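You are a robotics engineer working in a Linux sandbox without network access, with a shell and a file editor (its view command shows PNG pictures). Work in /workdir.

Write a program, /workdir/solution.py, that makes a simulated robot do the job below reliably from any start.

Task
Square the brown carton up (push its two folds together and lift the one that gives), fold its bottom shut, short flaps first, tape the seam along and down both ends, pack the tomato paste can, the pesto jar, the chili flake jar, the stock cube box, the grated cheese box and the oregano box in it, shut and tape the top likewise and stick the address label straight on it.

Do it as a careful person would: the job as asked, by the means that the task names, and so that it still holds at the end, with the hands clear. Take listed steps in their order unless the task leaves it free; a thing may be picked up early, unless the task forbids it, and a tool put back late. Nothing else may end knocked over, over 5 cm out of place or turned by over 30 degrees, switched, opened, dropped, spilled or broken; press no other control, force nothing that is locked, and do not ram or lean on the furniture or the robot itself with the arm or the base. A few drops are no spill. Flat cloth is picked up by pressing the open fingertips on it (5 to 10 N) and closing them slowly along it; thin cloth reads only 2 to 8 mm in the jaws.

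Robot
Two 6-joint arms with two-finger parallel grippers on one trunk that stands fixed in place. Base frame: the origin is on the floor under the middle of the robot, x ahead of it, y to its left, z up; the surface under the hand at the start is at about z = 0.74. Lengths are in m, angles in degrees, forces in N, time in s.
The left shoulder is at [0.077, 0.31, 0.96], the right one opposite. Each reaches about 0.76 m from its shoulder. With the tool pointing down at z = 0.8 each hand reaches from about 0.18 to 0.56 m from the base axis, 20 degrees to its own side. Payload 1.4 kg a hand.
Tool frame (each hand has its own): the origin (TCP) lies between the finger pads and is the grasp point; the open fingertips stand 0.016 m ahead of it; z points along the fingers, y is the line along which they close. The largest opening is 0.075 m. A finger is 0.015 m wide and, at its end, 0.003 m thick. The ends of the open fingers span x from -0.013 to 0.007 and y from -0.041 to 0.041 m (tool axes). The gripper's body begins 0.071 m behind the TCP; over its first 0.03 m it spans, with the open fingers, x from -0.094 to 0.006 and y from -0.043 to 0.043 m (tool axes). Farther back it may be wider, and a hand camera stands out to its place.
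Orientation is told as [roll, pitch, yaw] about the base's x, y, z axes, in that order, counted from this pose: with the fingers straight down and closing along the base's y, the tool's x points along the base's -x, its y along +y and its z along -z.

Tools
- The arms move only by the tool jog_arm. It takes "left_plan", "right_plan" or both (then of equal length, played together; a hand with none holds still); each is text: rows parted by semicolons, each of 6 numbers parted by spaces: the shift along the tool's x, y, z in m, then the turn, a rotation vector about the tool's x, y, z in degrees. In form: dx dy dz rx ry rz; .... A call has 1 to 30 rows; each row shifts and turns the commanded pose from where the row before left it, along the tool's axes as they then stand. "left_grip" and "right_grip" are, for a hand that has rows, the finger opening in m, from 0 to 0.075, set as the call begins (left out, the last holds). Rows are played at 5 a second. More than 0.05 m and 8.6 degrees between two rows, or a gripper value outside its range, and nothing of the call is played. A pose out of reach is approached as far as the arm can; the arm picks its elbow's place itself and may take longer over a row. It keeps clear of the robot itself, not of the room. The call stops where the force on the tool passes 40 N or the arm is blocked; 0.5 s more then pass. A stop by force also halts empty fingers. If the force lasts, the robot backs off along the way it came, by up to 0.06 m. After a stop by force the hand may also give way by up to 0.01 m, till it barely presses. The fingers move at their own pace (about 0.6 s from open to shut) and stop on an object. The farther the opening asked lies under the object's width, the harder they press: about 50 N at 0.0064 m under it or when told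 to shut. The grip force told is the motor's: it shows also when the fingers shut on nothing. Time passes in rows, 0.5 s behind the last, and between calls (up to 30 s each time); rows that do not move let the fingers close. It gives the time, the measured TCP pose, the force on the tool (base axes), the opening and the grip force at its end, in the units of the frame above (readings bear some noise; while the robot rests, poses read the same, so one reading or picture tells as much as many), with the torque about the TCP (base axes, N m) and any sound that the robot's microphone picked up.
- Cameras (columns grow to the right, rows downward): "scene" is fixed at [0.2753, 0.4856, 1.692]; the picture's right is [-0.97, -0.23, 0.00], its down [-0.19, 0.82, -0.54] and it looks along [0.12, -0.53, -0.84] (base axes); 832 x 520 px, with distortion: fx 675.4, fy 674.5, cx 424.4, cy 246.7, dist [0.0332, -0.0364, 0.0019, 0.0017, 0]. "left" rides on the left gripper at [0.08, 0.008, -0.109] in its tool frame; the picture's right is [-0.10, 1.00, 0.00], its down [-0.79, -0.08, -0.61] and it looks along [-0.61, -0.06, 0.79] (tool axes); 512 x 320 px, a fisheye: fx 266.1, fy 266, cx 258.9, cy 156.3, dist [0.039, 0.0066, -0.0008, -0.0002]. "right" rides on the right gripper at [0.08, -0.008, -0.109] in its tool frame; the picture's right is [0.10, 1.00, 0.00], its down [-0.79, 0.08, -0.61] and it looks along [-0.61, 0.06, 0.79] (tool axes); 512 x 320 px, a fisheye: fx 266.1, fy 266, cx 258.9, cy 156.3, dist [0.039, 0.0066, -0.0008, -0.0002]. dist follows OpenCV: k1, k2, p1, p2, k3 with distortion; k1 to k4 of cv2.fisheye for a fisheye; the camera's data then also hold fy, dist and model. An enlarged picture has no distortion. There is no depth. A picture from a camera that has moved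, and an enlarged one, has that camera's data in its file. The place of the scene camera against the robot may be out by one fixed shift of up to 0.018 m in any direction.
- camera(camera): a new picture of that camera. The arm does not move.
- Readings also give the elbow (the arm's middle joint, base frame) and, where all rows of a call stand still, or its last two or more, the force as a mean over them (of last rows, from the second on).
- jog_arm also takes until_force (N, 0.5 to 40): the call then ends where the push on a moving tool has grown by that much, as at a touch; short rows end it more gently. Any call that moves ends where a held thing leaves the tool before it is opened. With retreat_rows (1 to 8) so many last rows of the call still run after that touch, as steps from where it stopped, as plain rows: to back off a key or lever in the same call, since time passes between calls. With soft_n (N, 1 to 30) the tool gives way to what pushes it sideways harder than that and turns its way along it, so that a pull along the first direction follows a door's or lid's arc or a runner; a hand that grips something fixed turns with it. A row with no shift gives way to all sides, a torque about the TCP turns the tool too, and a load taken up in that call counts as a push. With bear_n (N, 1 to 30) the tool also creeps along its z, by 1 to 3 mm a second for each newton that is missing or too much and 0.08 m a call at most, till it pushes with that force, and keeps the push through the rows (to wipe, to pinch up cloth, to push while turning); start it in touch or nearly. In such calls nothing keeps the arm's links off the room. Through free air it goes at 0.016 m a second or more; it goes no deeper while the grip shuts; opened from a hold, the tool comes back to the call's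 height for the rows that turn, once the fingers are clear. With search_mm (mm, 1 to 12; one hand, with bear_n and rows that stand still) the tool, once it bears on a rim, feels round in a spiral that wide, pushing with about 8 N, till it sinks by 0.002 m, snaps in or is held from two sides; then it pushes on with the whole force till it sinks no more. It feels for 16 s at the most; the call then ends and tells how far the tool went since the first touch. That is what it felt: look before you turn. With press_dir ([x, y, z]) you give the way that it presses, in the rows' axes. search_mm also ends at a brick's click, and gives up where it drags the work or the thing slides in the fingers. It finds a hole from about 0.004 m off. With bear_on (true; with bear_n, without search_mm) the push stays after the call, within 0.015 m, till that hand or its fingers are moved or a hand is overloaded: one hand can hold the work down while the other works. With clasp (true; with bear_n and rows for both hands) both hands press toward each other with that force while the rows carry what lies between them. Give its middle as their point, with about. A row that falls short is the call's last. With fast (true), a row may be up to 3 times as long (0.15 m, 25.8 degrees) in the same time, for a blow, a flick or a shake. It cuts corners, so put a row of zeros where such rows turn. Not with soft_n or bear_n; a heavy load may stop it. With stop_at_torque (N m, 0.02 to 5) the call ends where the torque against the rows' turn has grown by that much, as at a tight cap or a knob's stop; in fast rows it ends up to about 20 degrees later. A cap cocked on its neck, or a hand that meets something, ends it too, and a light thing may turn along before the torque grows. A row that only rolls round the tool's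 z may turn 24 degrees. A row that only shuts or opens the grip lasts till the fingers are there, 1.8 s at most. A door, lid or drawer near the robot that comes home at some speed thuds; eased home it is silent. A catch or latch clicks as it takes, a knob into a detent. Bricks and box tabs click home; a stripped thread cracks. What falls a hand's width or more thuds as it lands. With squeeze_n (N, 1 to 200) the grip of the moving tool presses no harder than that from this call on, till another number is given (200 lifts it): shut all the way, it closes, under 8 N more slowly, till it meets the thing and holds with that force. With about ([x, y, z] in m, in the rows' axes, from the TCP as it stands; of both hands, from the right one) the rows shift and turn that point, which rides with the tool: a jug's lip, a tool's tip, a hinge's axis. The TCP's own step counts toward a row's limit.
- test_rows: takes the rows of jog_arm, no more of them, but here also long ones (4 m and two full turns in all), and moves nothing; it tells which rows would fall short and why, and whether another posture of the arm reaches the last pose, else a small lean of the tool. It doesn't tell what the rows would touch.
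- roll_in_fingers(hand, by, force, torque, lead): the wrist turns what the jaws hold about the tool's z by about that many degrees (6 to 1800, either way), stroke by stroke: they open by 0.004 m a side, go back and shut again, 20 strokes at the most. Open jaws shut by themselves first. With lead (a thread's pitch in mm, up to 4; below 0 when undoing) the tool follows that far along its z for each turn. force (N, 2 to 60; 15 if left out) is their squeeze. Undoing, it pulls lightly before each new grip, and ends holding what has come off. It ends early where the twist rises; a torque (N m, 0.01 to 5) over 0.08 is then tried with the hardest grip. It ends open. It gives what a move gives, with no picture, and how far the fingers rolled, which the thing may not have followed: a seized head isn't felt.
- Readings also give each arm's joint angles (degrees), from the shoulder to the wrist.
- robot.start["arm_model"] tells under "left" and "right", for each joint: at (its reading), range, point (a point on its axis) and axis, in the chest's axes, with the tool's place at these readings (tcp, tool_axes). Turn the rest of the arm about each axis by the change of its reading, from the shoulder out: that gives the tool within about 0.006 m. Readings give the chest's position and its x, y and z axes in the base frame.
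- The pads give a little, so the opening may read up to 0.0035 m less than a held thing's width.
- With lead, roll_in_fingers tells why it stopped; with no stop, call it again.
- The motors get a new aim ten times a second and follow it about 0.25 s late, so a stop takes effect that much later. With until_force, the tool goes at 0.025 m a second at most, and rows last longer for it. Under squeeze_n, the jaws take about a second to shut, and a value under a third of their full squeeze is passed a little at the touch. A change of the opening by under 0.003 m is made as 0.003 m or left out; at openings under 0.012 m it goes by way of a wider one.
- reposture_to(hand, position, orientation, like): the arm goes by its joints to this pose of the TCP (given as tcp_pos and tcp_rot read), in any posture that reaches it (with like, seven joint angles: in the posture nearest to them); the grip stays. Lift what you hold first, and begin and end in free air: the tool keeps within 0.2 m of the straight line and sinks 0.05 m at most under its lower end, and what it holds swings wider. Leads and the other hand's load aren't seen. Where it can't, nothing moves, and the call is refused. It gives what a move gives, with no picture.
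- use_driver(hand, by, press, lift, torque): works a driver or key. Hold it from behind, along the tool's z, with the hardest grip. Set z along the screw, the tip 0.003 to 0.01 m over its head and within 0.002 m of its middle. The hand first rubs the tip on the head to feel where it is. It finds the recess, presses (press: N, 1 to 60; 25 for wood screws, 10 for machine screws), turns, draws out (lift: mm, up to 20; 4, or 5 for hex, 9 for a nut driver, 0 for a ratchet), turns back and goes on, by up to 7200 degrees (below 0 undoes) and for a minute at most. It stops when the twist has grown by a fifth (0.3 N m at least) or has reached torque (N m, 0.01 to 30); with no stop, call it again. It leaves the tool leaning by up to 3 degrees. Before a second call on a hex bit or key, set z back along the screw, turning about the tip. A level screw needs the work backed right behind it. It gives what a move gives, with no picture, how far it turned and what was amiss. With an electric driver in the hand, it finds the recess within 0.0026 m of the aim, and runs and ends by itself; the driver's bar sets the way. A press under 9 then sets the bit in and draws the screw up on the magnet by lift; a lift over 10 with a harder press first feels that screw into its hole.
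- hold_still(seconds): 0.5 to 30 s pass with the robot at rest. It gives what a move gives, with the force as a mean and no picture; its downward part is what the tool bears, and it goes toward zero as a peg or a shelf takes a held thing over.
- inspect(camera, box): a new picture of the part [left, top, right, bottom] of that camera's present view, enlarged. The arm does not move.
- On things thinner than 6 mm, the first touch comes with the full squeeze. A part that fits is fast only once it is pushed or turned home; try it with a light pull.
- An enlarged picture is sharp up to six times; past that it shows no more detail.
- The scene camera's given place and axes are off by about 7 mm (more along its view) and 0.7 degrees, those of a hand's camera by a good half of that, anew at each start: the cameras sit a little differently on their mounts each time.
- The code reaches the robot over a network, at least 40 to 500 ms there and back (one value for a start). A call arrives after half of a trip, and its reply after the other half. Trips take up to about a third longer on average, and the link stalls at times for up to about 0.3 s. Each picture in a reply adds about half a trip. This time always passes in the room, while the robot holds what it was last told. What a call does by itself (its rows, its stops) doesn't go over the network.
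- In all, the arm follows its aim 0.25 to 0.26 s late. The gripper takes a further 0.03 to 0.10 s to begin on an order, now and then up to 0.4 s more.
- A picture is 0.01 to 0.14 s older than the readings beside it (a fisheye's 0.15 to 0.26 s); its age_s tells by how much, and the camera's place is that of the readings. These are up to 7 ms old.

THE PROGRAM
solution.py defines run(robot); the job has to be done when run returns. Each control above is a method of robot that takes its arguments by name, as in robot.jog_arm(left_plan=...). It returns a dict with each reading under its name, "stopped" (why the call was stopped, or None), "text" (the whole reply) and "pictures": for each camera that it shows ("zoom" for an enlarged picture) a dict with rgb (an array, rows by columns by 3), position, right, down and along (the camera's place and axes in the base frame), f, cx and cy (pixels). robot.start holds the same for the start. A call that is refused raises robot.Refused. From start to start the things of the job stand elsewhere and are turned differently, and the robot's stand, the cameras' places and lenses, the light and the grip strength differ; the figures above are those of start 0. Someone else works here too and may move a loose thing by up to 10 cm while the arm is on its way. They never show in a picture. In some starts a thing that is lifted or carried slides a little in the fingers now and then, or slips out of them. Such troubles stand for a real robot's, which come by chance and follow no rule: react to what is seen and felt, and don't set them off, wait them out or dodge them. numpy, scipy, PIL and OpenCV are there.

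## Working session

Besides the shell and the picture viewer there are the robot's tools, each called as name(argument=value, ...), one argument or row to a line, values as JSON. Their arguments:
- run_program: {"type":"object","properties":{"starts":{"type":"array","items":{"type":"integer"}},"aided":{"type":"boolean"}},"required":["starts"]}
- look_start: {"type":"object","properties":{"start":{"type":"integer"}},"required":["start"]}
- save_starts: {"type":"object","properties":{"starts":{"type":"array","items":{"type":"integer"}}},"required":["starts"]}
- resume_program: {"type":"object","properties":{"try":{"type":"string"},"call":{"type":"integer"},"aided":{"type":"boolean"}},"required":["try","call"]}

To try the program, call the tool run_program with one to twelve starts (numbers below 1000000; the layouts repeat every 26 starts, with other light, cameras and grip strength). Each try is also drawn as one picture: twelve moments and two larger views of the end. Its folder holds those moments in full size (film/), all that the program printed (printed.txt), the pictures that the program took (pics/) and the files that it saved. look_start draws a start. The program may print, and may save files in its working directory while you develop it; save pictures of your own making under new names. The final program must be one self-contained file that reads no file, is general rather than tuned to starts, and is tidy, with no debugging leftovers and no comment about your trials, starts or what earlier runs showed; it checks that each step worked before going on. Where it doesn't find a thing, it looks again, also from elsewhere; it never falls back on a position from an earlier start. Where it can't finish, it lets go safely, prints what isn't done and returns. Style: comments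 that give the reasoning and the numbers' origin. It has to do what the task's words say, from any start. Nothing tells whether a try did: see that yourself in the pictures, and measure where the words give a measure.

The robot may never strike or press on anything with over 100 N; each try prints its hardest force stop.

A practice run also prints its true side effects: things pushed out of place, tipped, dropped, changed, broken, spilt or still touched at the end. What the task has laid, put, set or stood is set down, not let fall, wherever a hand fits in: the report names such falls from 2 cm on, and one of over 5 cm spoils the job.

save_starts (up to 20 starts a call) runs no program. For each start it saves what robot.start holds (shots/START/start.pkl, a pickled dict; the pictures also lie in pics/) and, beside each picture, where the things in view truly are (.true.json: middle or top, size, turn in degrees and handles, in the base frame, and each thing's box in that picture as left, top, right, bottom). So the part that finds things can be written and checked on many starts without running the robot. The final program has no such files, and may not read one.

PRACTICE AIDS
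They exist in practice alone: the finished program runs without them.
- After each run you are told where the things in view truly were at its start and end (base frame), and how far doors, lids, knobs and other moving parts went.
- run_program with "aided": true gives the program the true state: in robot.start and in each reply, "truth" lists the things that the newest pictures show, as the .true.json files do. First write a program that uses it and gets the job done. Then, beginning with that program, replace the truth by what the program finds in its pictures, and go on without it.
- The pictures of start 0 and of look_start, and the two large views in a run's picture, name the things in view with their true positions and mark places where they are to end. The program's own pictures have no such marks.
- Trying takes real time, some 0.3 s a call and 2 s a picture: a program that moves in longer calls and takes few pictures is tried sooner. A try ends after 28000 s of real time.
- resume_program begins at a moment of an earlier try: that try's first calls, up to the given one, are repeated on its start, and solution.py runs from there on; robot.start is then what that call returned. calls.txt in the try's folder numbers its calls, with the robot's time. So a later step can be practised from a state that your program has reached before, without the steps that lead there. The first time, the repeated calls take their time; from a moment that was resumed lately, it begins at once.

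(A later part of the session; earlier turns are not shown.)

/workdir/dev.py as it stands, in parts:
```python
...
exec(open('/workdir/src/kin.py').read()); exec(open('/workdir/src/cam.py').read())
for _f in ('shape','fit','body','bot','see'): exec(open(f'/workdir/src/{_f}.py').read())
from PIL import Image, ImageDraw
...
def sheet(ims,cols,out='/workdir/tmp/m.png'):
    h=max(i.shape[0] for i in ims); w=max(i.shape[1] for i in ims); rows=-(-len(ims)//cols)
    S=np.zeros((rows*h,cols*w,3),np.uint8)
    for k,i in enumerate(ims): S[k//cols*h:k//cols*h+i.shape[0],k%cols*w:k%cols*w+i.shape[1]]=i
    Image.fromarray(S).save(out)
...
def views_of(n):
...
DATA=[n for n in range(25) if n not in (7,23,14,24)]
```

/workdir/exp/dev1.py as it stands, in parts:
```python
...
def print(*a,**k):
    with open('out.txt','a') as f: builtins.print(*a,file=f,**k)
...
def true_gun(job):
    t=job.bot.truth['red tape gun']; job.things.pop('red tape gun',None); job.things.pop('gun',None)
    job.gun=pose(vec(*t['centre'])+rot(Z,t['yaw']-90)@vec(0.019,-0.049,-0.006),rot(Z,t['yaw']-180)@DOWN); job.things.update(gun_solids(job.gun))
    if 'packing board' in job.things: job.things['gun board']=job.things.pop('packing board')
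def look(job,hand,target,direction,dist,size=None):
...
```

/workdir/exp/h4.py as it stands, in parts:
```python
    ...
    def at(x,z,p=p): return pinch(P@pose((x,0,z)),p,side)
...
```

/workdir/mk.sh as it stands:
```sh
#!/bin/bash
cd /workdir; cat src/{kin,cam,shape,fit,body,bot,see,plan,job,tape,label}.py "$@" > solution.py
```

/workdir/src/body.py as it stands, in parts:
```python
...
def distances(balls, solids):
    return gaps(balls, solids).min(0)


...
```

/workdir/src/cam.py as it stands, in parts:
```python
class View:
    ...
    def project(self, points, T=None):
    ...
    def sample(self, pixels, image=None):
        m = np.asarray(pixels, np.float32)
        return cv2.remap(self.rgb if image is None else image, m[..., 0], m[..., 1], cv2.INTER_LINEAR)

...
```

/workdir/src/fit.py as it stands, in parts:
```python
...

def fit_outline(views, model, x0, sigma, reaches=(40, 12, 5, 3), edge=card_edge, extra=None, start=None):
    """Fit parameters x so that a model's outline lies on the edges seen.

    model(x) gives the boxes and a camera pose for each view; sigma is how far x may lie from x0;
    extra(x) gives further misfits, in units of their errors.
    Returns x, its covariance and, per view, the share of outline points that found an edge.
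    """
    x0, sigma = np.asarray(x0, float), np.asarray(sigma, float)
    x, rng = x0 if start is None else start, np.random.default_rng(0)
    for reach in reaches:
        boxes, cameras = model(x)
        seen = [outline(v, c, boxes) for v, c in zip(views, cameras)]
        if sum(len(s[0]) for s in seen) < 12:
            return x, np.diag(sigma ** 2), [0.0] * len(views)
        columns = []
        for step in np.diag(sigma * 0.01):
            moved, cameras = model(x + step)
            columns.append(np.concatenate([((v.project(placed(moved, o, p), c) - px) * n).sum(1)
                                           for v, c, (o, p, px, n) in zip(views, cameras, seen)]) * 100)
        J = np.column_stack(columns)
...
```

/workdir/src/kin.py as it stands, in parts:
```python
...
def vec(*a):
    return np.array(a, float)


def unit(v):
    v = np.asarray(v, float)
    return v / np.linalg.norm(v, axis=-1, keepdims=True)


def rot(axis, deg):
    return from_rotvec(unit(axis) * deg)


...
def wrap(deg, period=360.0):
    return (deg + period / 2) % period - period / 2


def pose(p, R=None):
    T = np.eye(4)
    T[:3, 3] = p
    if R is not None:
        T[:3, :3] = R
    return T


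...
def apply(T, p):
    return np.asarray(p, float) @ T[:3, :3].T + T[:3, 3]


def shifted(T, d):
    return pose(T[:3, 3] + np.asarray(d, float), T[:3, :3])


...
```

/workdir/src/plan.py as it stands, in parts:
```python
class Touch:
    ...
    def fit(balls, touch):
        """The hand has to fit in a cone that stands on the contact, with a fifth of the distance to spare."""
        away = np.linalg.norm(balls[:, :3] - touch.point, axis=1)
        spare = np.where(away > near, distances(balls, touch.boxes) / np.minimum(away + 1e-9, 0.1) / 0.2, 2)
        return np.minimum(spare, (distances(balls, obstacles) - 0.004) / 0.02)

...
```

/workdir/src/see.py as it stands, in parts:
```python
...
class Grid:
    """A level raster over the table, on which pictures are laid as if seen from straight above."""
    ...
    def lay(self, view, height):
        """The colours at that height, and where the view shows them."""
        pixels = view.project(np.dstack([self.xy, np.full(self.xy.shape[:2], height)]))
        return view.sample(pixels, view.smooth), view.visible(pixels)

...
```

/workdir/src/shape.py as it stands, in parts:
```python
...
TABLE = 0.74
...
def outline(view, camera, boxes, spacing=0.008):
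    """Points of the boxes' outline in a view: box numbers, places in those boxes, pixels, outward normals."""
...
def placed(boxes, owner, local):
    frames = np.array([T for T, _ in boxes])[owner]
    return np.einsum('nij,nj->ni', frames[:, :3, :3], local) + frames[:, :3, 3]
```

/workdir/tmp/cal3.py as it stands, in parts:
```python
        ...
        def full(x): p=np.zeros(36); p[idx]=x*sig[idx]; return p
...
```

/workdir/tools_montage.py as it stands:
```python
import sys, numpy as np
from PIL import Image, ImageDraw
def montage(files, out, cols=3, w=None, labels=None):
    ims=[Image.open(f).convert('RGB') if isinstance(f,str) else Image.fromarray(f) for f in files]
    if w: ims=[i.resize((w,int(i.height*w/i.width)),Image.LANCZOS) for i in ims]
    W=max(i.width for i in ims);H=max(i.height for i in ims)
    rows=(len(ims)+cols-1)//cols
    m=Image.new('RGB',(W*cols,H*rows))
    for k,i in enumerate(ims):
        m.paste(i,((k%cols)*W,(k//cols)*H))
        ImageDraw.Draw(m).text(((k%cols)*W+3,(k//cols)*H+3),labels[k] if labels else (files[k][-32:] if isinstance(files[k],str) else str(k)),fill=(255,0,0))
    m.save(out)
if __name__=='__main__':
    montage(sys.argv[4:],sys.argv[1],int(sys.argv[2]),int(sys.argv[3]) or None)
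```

```bash
cd /workdir && python3 - <<'E'
s=open('src/fit.py').read()
s=s.replace('''def fit_outline(views, model, x0, sigma, reaches=(40, 12, 5, 3), edge=card_edge, extra=None, start=None):''','''def any_edge(view, pixels, normals, reach):
    """How sharply the colour changes at each place along the normals."""
    places = pixels[:, None] + np.arange(-reach - 1, reach + 1.01, 0.5)[None, :, None] * normals[:, None]
    colour = np.log(view.sample(places, view.smooth) + 8)
    return np.tanh(1.5 * np.linalg.norm(colour[:, 4:] - colour[:, :-4], axis=2)) * view.visible(places[:, 2:-2])


def fit_outline(views, model, x0, sigma, reaches=(40, 12, 5, 3), edge=card_edge, lines=outline, extra=None, start=None):''')
s=s.replace("seen = [outline(v, c, boxes) for v, c in zip(views, cameras)]","seen = [lines(v, c, boxes) for v, c in zip(views, cameras)]")
open('src/fit.py','w').write(s)
s=open('src/shape.py').read()
s+='''

def ring(half, spacing):
    """Points round the top of a solid, in its own frame, and their outward directions."""
    if half[1] == 0:
        out = np.array([rot(Z, a)[:, 0] for a in np.arange(0, 360, math.degrees(spacing / half[0]))])
        return out * half[0] + half[2] * Z, out
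    points, out = [], []
    for normal, along in ((X, Y), (-X, Y), (Y, X), (-Y, X)):
        steps = np.arange(spacing - along @ half, along @ half - spacing / 2, spacing)
        points += [(normal + Z) * half + s * along for s in steps]
        out += [normal] * len(steps)
    return np.array(points), np.array(out)


def rims(view, camera, solids):
    """Like outline, for the edges round the solids' tops."""
    rings = [ring(half, 0.004) for _, half in solids]
    owner = np.concatenate([np.full(len(points), i) for i, (points, _) in enumerate(rings)])
    local, out = (np.vstack(parts) for parts in zip(*rings))
    pixels = view.project(placed(solids, owner, local), camera)
    tangent = view.project(placed(solids, owner, local + 1e-3 * np.cross(Z, out)), camera) - pixels
    keep = view.visible(pixels)
    return owner[keep], local[keep], pixels[keep], unit(tangent[keep, ::-1] * [1, -1])
'''
open('src/shape.py','w').write(s)
E
cat > src/find.py <<'E'


# Colours as the cameras show them: log red / green, log blue / green and log green, then the spread of each.
RED, WHITE, DARK, WOOD = (1.15, -0.27, 4, 0.35, 0.3, 1), (0.08, -0.1, 5.4, 0.13, 0.15, 0.4), (0.1, -0.05, 4.1, 0.15, 0.15, 0.5), \
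    (0.27, -0.47, 5.05, 0.1, 0.18, 0.5)
YELLOW, GREEN, ORANGE, BLUE = (0.15, -1.2, 5.4, 0.15, 0.55, 0.4), (-0.34, -0.55, 4.7, 0.2, 0.25, 0.6), \
    (0.46, -1.15, 5.05, 0.16, 0.4, 0.4), (-0.1, 0.45, 4.3, 0.2, 0.3, 0.9)


def likeness(rgb, colour):
    r, g, b = np.moveaxis(np.log(rgb + 8), -1, 0)
    return np.exp(-0.5 * (((np.stack([r - g, b - g, g], -1) - colour[:3]) / colour[3:]) ** 2).sum(-1))


def part(x, y, top, length, width, colour=None):
    """A flat top in its thing's frame; with no width a disc, with no length a mere edge."""
    return (pose((x, y, top)), vec(length, width, 0) / 2), colour


def evidence(views, grid, height, colour):
    """What the views agree on at that height: edges (their direction as a doubled angle) and that colour."""
    maps, weights = 0.0, 0.0
    for view in views:
        rgb, visible = grid.lay(view, height)
        gx, gy = (cv2.Sobel(np.log(rgb + 8), -1, a, b, scale=0.125) for a, b in ((0, 1), (1, 0)))
        xx, xy, yy = (gx * gx).sum(2), (gx * gy).sum(2), (gy * gy).sum(2)
        strength = xx + yy + 0.05 ** 2
        away = np.linalg.norm(grid.xy - view.T[:2, 3], axis=2) ** 2 + (view.T[2, 3] - height) ** 2
        weight = cv2.erode(visible.astype(np.uint8), None) * (view.T[2, 3] - height) / away ** 2
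        maps = maps + weight * np.array([(xx - yy) / strength, 2 * xy / strength, likeness(rgb, colour) if colour else 0 * xx])
        weights = weights + weight
    return (maps / (weights + 1.0)).astype(np.float32)


def find(views, parts, low, high, angles=(0,), taken=(), cell=0.002):
    """Score (edges plus colour, 2 at best) and pose of a thing whose origin lies between low and high."""
    size = max(np.linalg.norm(T[:2, 3]) + np.linalg.norm(half) for (T, half), _ in parts) + 2 * cell
    grid, n = Grid(np.subtract(low, size), np.add(high, size), cell), int(size / cell)
    maps = [evidence(views, grid, T[2, 3], colour) for (T, _), colour in parts]
    allowed = np.all((grid.xy >= low) & (grid.xy <= high), -1)
    if taken:
        spots = np.column_stack([grid.xy.reshape(-1, 2), np.tile([TABLE + 0.01, 0], (allowed.size, 1))])
        allowed &= distances(spots, taken).reshape(allowed.shape) > 0.012
    best = (-np.inf, None)
    for angle in angles:
        score = 0.0
        for ((T, half), colour), layers in zip(parts, maps):
            points, out = ring(half, cell / 2)
            cells = np.rint((points + T[:3, 3]) @ rot(Z, angle)[:2].T / cell).astype(int) + n
            doubled = 2 * (np.arctan2(out[:, 1], out[:, 0]) + math.radians(angle))
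            kernels = np.zeros((3, 2 * n + 1, 2 * n + 1), np.float32)
            for kernel, values in zip(kernels, (np.cos(doubled), np.sin(doubled))):
                np.add.at(kernel, tuple(cells.T), values / len(cells))
            cv2.fillConvexPoly(kernels[2], cv2.convexHull(cells[:, ::-1].astype(np.int32)), 1)
            kernels[2] /= kernels[2].sum()
            score = score + sum(cv2.filter2D(m, -1, k) for m, k in zip(layers, kernels[:3 if colour else 2])) / len(parts)
        i = np.unravel_index(np.argmax(np.where(allowed, score, -np.inf)), allowed.shape)
        best = max(best, (score[i], pose((*grid.xy[i], 0), rot(Z, angle))), key=lambda b: b[0])
    return best


def refine(views, parts, T):
    """The pose fitted to the tops' edges (its z is how much higher they lie), and the share of edges found."""
    def moved(x):
        return pose(T[:3, 3] + x[:3], rot(Z, x[3]) @ T[:3, :3])

    x, _, shares = fit_outline(views, lambda x: ([(moved(x) @ F, half) for (F, half), _ in parts], [v.T for v in views]),
                               np.zeros(4), (0.004, 0.004, 0.003, 4), (4, 3), any_edge, rims)
    return moved(x), max(shares)
E
sed -i 's/bot,see,plan/bot,see,find,plan/' mk.sh; sed -i "s/'bot','see')/'bot','see','find')/" dev.py
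cat > tmp/v8.py <<'E'
exec(open('/workdir/dev.py').read()); import time
G={'pesto jar':((54,0,66),GREEN),'grated cheese box':((60,45,58),BLUE),'chili flake jar':((42,0,70),ORANGE),'stock cube box':((66,42,30),YELLOW),'tomato paste can':((53,0,62),WHITE),'oregano box':((56,36,50),WHITE)}
for n in map(int,sys.argv[1:]):
    D,T=views_of(n); views=D['goods']+[v for v in D['over'] if v.hand=='left']; taken=[]; s=''; t0=time.time()
    for k,(sz,c) in G.items():
        P=[part(0,0,0.749+sz[2]/1000,sz[0]/1000,sz[1]/1000,c)]; A=range(0,180,10) if sz[1] else (0,)
        sc,F=find(views,P,(0.25,0.0),(0.72,0.55),A,taken); F,sh=refine(views,P,F); t=T[k]
        solid=(shifted(F,0.76*Z),vec(*sz)/2000); sc2,_=find(views,P,(0.25,0.0),(0.72,0.55),A,taken+[solid]); taken.append(solid)
        d=(F[:3,3]-(*t['centre'][:2],0))*1000
        s+=' |%.1f/%.1f %d,%d,%d'%(sc,sc2,*d.round())+(' %da'%round(wrap(math.degrees(math.atan2(F[1,0],F[0,0]))-t['yaw'],180)) if sz[1] else '')
    print(n,s,'%.0fs'%(time.time()-t0),flush=True)
E
cat > par.sh <<'E'
#!/bin/bash
# par.sh script: runs it on the survey layouts in two processes
export OMP_NUM_THREADS=1; cd /workdir
python3 $1 0 1 2 3 4 5 6 8 9 10 > tmp/a.txt 2>&1 & python3 $1 11 12 13 15 16 17 18 19 20 21 22 > tmp/b.txt 2>&1; wait; cat tmp/a.txt tmp/b.txt
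E
chmod +x par.sh; ./par.sh tmp/v8.py
```

```text
0  |1.3/0.6 2,0,-1 |1.3/0.7 0,2,-2 1a |1.4/0.5 -3,-1,-1 |1.3/0.6 2,3,0 -1a |1.4/1.1 1,2,-2 |1.6/1.2 -2,2,0 -1a 3s
1  |1.4/0.6 0,0,-1 |1.3/0.6 0,3,-2 0a |1.3/0.5 -2,0,-1 |1.1/0.6 1,3,-1 -2a |1.2/1.2 1,2,-2 |1.5/1.3 -2,2,0 -2a 3s
2  |1.2/0.7 -1,3,-2 |1.4/0.5 0,2,-3 2a |1.1/0.5 2,3,0 |1.3/0.7 -1,3,-3 -1a |1.0/1.0 -306,-47,0 |1.4/1.1 -1,1,-1 0a 3s
3  |1.3/0.7 1,1,-2 |1.3/0.6 -1,3,0 -3a |1.4/0.5 -1,3,0 |1.3/0.7 2,1,-2 0a |1.2/1.2 1,0,-3 |1.3/1.2 2,1,-1 0a 3s
4  |1.4/0.6 -2,3,0 |1.4/0.6 -1,2,-1 0a |1.3/0.5 1,2,-2 |1.3/0.7 -2,2,0 -3a |1.1/1.0 -242,155,0 |1.6/1.1 0,2,0 -1a 3s
5  |1.3/0.6 1,0,-1 |1.3/0.7 0,1,-1 -3a |1.1/0.4 0,0,-2 |1.2/0.6 1,1,-1 -1a |1.2/1.1 2,1,-2 |1.5/1.0 -1,0,1 -1a 3s
6  |1.2/0.6 -1,2,-1 |1.4/0.7 0,-1,1 0a |1.1/0.5 0,1,-1 |1.4/0.6 -1,0,0 -2a |1.1/1.0 -2,1,-2 |1.2/1.1 -41,-352,0 7a 3s
8  |1.4/0.6 1,2,-1 |1.4/0.6 1,0,-2 -2a |1.4/0.7 2,1,-1 |1.3/0.7 -1,0,-1 0a |1.2/1.1 -295,-132,0 |1.6/1.2 1,0,-1 0a 3s
9  |1.4/0.6 0,3,-1 |1.4/0.5 -1,3,0 0a |1.3/0.5 -4,1,0 |1.2/0.6 0,5,0 -2a |1.2/1.1 345,-117,0 |1.4/1.2 -3,2,0 -2a 3s
10  |1.3/0.6 -1,5,-1 |1.3/0.6 0,1,-1 1a |1.1/0.5 1,3,1 |1.2/0.7 -2,2,-2 -1a |1.0/1.0 -232,160,0 |1.5/1.2 0,1,1 0a 3s
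11  |1.2/0.6 0,1,-2 |1.2/0.5 1,2,-2 1a |1.1/0.6 -3,1,-1 |1.0/0.6 2,0,-1 0a |1.4/0.8 0,-1,-3 |1.1/0.6 -1,1,0 -2a 3s
12  |1.3/0.5 -1,3,-1 |1.3/0.7 0,2,-1 -1a |1.4/0.6 -2,3,-1 |1.4/0.7 0,2,-2 0a |1.2/1.2 -77,-336,0 |1.7/1.3 -2,3,0 0a 3s
13  |1.3/0.7 1,2,-2 |1.3/0.5 1,0,0 0a |1.2/0.5 0,1,-2 |1.5/0.6 -1,0,0 1a |1.1/1.1 -73,-74,0 |1.5/1.2 1,0,0 0a 3s
15  |1.2/0.6 1,2,-2 |1.2/0.7 2,2,-2 2a |1.2/0.6 0,2,-1 |1.2/0.7 2,0,-1 0a |1.2/1.1 -62,-327,0 |1.6/1.2 0,1,-1 -1a 3s
16  |1.3/0.8 -2,3,-1 |1.2/0.7 -2,4,-1 1a |1.3/0.5 -4,1,0 |1.3/0.7 0,4,-1 -1a |1.4/1.1 -1,3,0 |1.6/1.0 -3,3,0 -1a 3s
17  |1.4/0.7 -2,2,-2 |1.5/0.5 1,2,-3 0a |1.3/0.5 -3,1,-1 |1.3/0.6 1,2,-2 1a |1.4/1.1 1,2,-3 |1.6/1.2 -1,2,-2 -1a 3s
18  |1.4/0.5 0,0,-1 |1.4/0.7 -1,3,0 -2a |1.4/0.5 -3,1,-1 |1.4/0.7 0,3,0 0a |1.1/1.1 187,-96,-2 |1.2/1.2 -290,-179,0 2a 3s
19  |1.3/0.8 -2,0,-2 |1.5/0.6 -1,1,-1 -2a |1.2/0.6 -5,-2,0 |1.3/0.6 0,2,-1 0a |1.6/1.2 -1,1,-2 |1.6/1.2 -2,2,-1 1a 3s
20  |1.3/0.5 2,0,-2 |1.3/0.7 3,3,0 -2a |1.4/0.5 2,3,-2 |1.3/0.6 3,1,-2 -1a |1.3/1.1 3,1,-4 |1.5/1.3 2,1,-1 0a 3s
21  |1.3/0.6 -2,1,-1 |1.3/0.6 -1,2,0 -1a |1.4/0.4 -3,2,-1 |1.2/0.7 -1,1,0 0a |1.1/1.1 334,-200,0 |1.6/1.1 -2,2,1 0a 3s
22  |1.4/0.8 -1,0,-2 |1.4/0.7 0,2,-2 -1a |1.4/0.6 -5,0,-1 |1.4/0.6 0,2,-2 1a |1.4/1.0 0,2,-3 |1.5/1.1 -2,1,-2 1a 3s
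```

```bash
cd /workdir && python3 - <<'E'
s=open('src/find.py').read()
s=s.replace('''            score = score + sum(cv2.filter2D(m, -1, k) for m, k in zip(layers, kernels[:3 if colour else 2])) / len(parts)''','''            cosines, sines, filled = (cv2.filter2D(m, -1, k) for m, k in zip(layers, kernels))
            score = score + (cosines + sines) * (np.sqrt(np.abs(filled)) if colour else 1) / len(parts)''')
s=s.replace("Score (edges plus colour, 2 at best)","Score (edges times colour, 1 at best)")
open('src/find.py','w').write(s)
E
sed -i "s/|%.1f\/%.1f %d,%d,%d'%(sc,sc2,\*d.round())/|%d\/%d %d'%(100*sc,100*sc2,np.hypot(*d[:2]))/; s/+(' %da'.*//" tmp/v8.py; ./par.sh tmp/v8.py
```

```text
0  |57/5 1 |57/14 1 |58/13 2 |57/17 3 |62/33 3 |69/25 2 3s
1  |63/5 0 |58/18 2 |52/10 1 |44/15 3 |48/33 2 |58/37 3 3s
2  |50/6 2 |62/15 2 |45/8 3 |52/17 2 |22/19 2 |64/26 1 3s
3  |49/6 1 |54/18 3 |61/11 3 |58/19 2 |52/30 0 |46/31 2 3s
4  |61/7 3 |60/15 2 |57/10 2 |54/20 2 |37/28 3 |74/31 2 3s
5  |55/7 1 |56/16 1 |45/9 0 |50/16 2 |48/36 2 |67/24 1 3s
6  |52/6 2 |63/20 0 |46/10 0 |58/16 0 |44/21 2 |36/30 354 3s
8  |61/4 2 |59/16 1 |62/20 2 |57/19 0 |29/24 1 |71/30 1 3s
9  |61/6 3 |63/15 3 |56/11 3 |51/19 5 |42/20 2 |55/24 3 3s
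10  |56/7 4 |53/17 1 |46/12 2 |51/18 2 |31/22 3 |64/35 0 3s
11  |47/6 0 |51/15 2 |44/14 3 |35/19 1 |61/24 1 |44/14 1 3s
12  |58/6 2 |58/17 2 |59/9 3 |62/21 1 |32/27 212 |40/31 312 3s
13  |56/6 2 |59/14 1 |51/14 0 |64/17 0 |34/24 1 |59/28 0 3s
15  |51/5 2 |53/18 2 |48/11 1 |52/19 1 |44/33 1 |71/30 1 3s
16  |52/6 3 |50/15 3 |51/11 3 |54/22 3 |61/34 2 |68/21 3 3s
17  |61/5 2 |69/14 1 |57/12 3 |52/16 2 |61/25 1 |64/27 2 3s
18  |63/6 0 |59/20 3 |62/10 3 |62/21 3 |34/26 210 |27/24 355 3s
19  |56/7 0 |68/16 1 |47/15 5 |58/17 1 |73/28 1 |65/26 2 3s
20  |52/5 2 |56/12 3 |60/12 3 |56/18 3 |53/30 2 |65/38 2 3s
21  |58/4 2 |57/15 2 |59/10 3 |51/19 1 |43/30 0 |66/35 3 3s
22  |62/7 1 |61/23 2 |60/15 5 |62/17 2 |65/25 1 |63/36 2 3s
```

```bash
cd /workdir && python3 - <<'E'
exec(open('/workdir/dev.py').read())
ims=[]
for n,k,z in ((6,'oregano box',.799),(12,'tomato paste can',.811),(18,'oregano box',.799),(18,'tomato paste can',.811),(2,'tomato paste can',.811)):
    D,T=views_of(n); views=D['goods']+[v for v in D['over'] if v.hand=='left'][1:]; c=vec(*T[k]['centre'][:2]); g=Grid(c-0.07,c+0.07,0.001)
    for v in views:
        rgb,vis=g.lay(v,z); ims.append((rgb*np.where(vis,1,0.5)[...,None]).astype(np.uint8)[::-1,::-1])
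sheet(ims,8)
E
```

```text
(no output)
```

View /workdir/tmp/m.png

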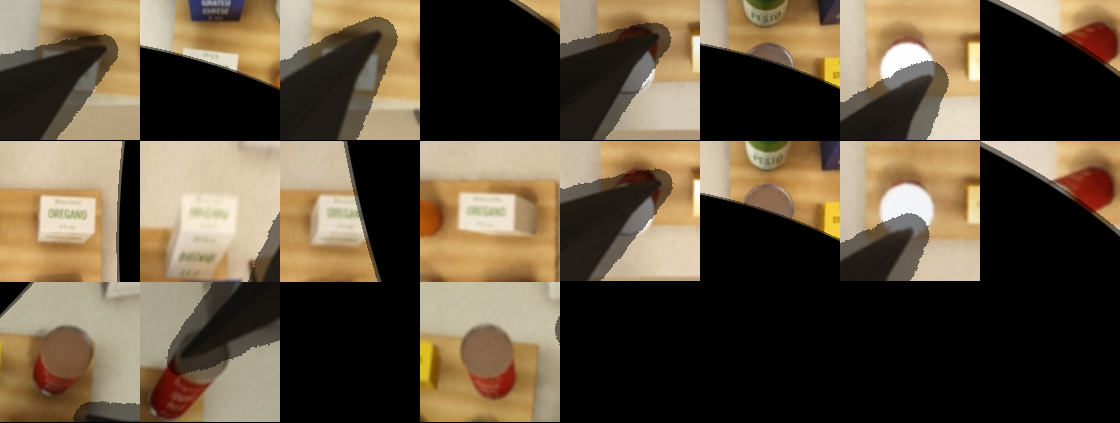

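```bash
cd /workdir && python3 - <<'E'
exec(open('/workdir/dev.py').read())
ims=[]; acc={}
def add(k,views,F,z,lo,hi):
    g=Grid(lo,hi,0.001); g.xy=apply(F,np.dstack([g.xy,0*g.xy[...,0]]))[...,:2]
    for v in views:
        rgb,vis=g.lay(v,z); a=acc.setdefault(k,[0,0]); a[0]=a[0]+rgb*vis[...,None]; a[1]=a[1]+vis[...,None]
for n in DATA:
    D,T=views_of(n); t=T['red tape gun']; F=pose(vec(*t['centre'])+rot(Z,t['yaw']-90)@vec(0.019,-0.049,-0.006),rot(Z,t['yaw']))
    add('g1',D['gun'],F,0.805,(-0.13,-0.1),(0.23,0.1)); add('g2',D['gun'],F,0.793,(-0.13,-0.1),(0.23,0.1))
    t=T['address label']; add('l',D.get('label',[]),pose(t['centre'],rot(Z,t['yaw']+90)),0.815,(-0.13,-0.1),(0.23,0.1))
    if 'carton leaflet' in T: print(n,T['carton leaflet'],T['goods board']['centre'])
for k,a in acc.items():
    im=np.ascontiguousarray((a[0]/np.maximum(a[1],1)).astype(np.uint8).transpose(1,0,2)[::-1]); im=cv2.resize(im,None,fx=1.4,fy=1.4)
    for x in range(-100,230,50):
        for y in (-50,0,50): cv2.circle(im,(int((x+130)*1.4),int((99-y)*1.4)),1,(0,255,255),-1)
    ims.append(im)
sheet(ims,3)
E
```

```text
0 {'name': 'carton leaflet', 'centre': [0.812, -0.141, 0.873], 'size': [0.42, 0.193, 0.265], 'yaw': -96.0, 'tilt': 0, 'foot_top_z': [0.74, 1.005]} [0.456, 0.162, 0.744]
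5 {'name': 'carton leaflet', 'centre': [0.833, -0.136, 0.873], 'size': [0.42, 0.193, 0.265], 'yaw': -79.0, 'tilt': 0, 'foot_top_z': [0.74, 1.005]} [0.464, 0.182, 0.744]
9 {'name': 'carton leaflet', 'centre': [0.811, 0.04, 0.873], 'size': [0.42, 0.193, 0.265], 'yaw': -78.0, 'tilt': 0, 'foot_top_z': [0.74, 1.005]} [0.459, 0.267, 0.744]
20 {'name': 'carton leaflet', 'centre': [0.835, -0.141, 0.873], 'size': [0.42, 0.193, 0.265], 'yaw': -77.0, 'tilt': 0, 'foot_top_z': [0.74, 1.005]} [0.461, 0.171, 0.744]
```

View /workdir/tmp/m.png

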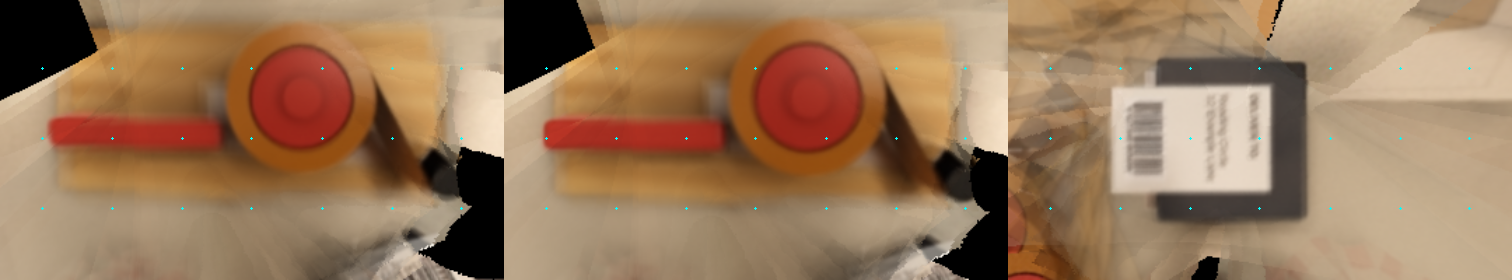

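```bash
cd /workdir && cat > tmp/v9.py <<'E'
exec(open('/workdir/dev.py').read()); import time
GUN_TOPS=[part(0.085,0.027,0.805,0.073,0,RED),part(-0.037,0,0.793,0.127,0.0215,RED)]
LABEL_TOPS=[part(0,0,0.815,0.114,0.076,WHITE),part(0.03,0,0.815,0.106,0.114,DARK)]
def yaw_of(T): return math.degrees(math.atan2(T[1,0],T[0,0]))
for n in map(int,sys.argv[1:]):
    D,T=views_of(n); allv=D['carton']+D['over']+D['gun']+D['goods']; R=[v for v in allv if v.hand=='right']; L=[v for v in allv if v.hand=='left']; s=''; t0=time.time()
    def rep(sc,F,c,yaw,per=360): return ' |%d %d,%d,%d %.1f'%(100*sc,*(1000*(F[:3,3]-(*c[:2],0))).round(),wrap(yaw_of(F)-yaw,per))
    t=T['red tape gun']; sc,F=find(R,GUN_TOPS,(0.2,-0.8),(0.62,-0.3),range(50,131,5),cell=0.003); G,_=refine(D['gun'],GUN_TOPS,F)
    s+=rep(sc,G,vec(*t['centre'])+rot(Z,t['yaw']-90)@vec(0.0164,-0.049,0),t['yaw'])
    t=T['address label']; sc,F=find(R,LABEL_TOPS,(0.4,-0.65),(0.75,-0.15),range(-50,61,5),cell=0.003); F,_=refine(R,LABEL_TOPS,F); s+=rep(sc,F,t['centre'],t['yaw']+90)
    t=T['packing board']; c=apply(G,(0.049,0.016,0))[:2]; sc,F=find(R,[part(0,0,0.749,0.33,0.15,WOOD)],c-0.11,c+0.11,yaw_of(G)+np.arange(-20,21,4),cell=0.003); s+=rep(sc,F,t['centre'],t['yaw'],180)
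    t=T['goods board']; sc,F=find(L,[part(0,0,0.749,0.2,0.29,WOOD)],(0.33,0.08),(0.67,0.46),range(-32,33,4),cell=0.003); s+=rep(sc,F,t['centre'],t['yaw']+90,180)
    sc,E=find(allv,[part(0,0,TABLE,0,0.9)],(0.15,-0.12),(0.42,-0.08),cell=0.003); s+=' |edge %d %d (%d)'%(100*sc,1000*E[0,3],1000*(t['centre'][0]-E[0,3]))
    sc,F=find(allv,[part(0,0,TABLE+0.002,0,0.42)],(0.6,-0.3),(0.95,0.2),range(-20,21,2),cell=0.003); s+=' |card %d %d,%d %d (%d)'%(100*sc,1000*F[0,3],1000*F[1,3],yaw_of(F),1000*(F[0,3]-E[0,3]))
    print(n,s,'%.0fs'%(time.time()-t0),flush=True)
E
./par.sh tmp/v9.py
```

```text
0  |73 -2,-2,0 -0.4 |56 -1,-1,0 0.5 |43 -3,0,0 -0.4 |21 46,33,0 -5.0 |edge 69 249 (206) |card 75 717,-125 -6 (467) 3s
1  |71 -1,-1,0 -0.7 |56 -1,0,0 -0.4 |45 -1,2,0 -0.7 |18 -47,43,0 -1.0 |edge 81 300 (206) |card 77 612,-131 8 (311) 3s
2  |71 1,0,0 -0.1 |37 2,1,0 0.7 |44 1,-1,0 -0.1 |19 -53,-40,0 -2.0 |edge 76 300 (287) |card 76 603,-248 -10 (302) 3s
3  |64 0,2,0 0.4 |47 -2,2,2 1.4 |39 -1,1,0 0.4 |21 -45,-42,0 -1.0 |edge 75 300 (243) |card 64 639,-17 -8 (338) 3s
4  |68 2,-1,1 0.6 |54 0,0,-2 0.4 |32 -1,2,0 0.6 |26 -41,-46,0 -1.0 |edge 80 300 (185) |card 83 633,-26 2 (332) 3s
5  |70 -1,-1,0 0.5 |58 0,0,0 1.4 |41 -2,1,0 0.5 |19 53,-35,0 0.0 |edge 75 249 (214) |card 68 738,-149 12 (488) 3s
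6  |68 -3,1,0 -0.6 |43 -2,-2,1 -0.4 |29 -2,1,0 -0.6 |26 -19,-248,0 5.0 |edge 61 249 (160) |card 70 741,99 6 (491) 3s
8  |74 4,-1,2 -0.1 |59 1,1,1 -0.0 |48 3,1,0 -0.1 |20 49,-42,0 3.0 |edge 86 300 (221) |card 77 621,-188 -6 (320) 3s
9  |69 -2,0,0 -0.1 |50 -1,-1,-1 0.8 |40 -2,-1,0 -0.1 |22 -50,-36,0 -4.0 |edge 78 249 (209) |card 83 645,-47 20 (395) 3s
10  |60 -1,0,0 -1.3 |54 -1,2,-1 -0.1 |29 0,-1,0 -1.3 |23 -46,-40,0 -2.0 |edge 82 249 (190) |card 74 753,6 -4 (503) 3s
11  |72 3,1,2 0.3 |54 1,3,1 -0.1 |43 2,3,0 0.3 |19 -118,-32,0 -5.0 |edge 64 300 (217) |card 67 795,-107 8 (494) 3s
12  |60 0,-1,0 -0.6 |50 0,-1,-1 0.2 |37 -1,2,0 -0.6 |22 44,-41,0 -1.0 |edge 78 252 (208) |card 65 759,96 -6 (506) 3s
13  |67 0,-3,1 -0.6 |57 1,-3,0 0.1 |43 0,-3,0 -0.6 |20 48,-43,0 1.0 |edge 78 249 (201) |card 68 741,-167 8 (491) 3s
15  |59 1,-3,0 -0.0 |49 -1,-1,-1 0.5 |39 1,0,0 -0.0 |22 48,-42,0 1.0 |edge 76 300 (189) |card 77 648,-8 10 (347) 3s
16  |60 -2,-2,0 -1.0 |48 -1,-3,-2 -0.6 |34 -4,1,0 -1.0 |21 46,-39,0 1.0 |edge 79 300 (179) |card 74 633,-149 -10 (332) 3s
17  |64 2,1,1 0.6 |51 -1,0,-1 1.5 |36 1,0,0 0.6 |23 -48,-39,0 0.0 |edge 83 351 (201) |card 84 645,-59 10 (293) 3s
18  |68 0,-1,0 -0.4 |48 2,0,-3 1.9 |39 0,-1,0 -0.4 |22 43,-43,0 0.0 |edge 83 249 (215) |card 81 618,-17 12 (368) 3s
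19  |55 3,0,0 0.9 |48 1,1,-2 -0.3 |31 0,1,0 0.9 |22 -27,-160,0 1.0 |edge 85 351 (204) |card 79 639,-20 2 (287) 3s
20  |65 2,-1,0 1.2 |54 6,-3,0 1.4 |33 1,1,0 1.2 |20 -43,-42,0 -2.0 |edge 77 252 (208) |card 69 744,-161 14 (491) 3s
21  |66 0,-1,0 -1.2 |52 1,-1,1 -0.6 |34 1,0,0 -1.2 |21 45,-42,0 -1.0 |edge 84 252 (192) |card 77 735,-53 14 (482) 3s
22  |63 3,1,0 0.0 |48 -1,0,-2 -0.5 |38 -1,-1,0 0.0 |21 -43,-43,0 0.0 |edge 78 351 (196) |card 73 651,-71 -10 (299) 3s
```

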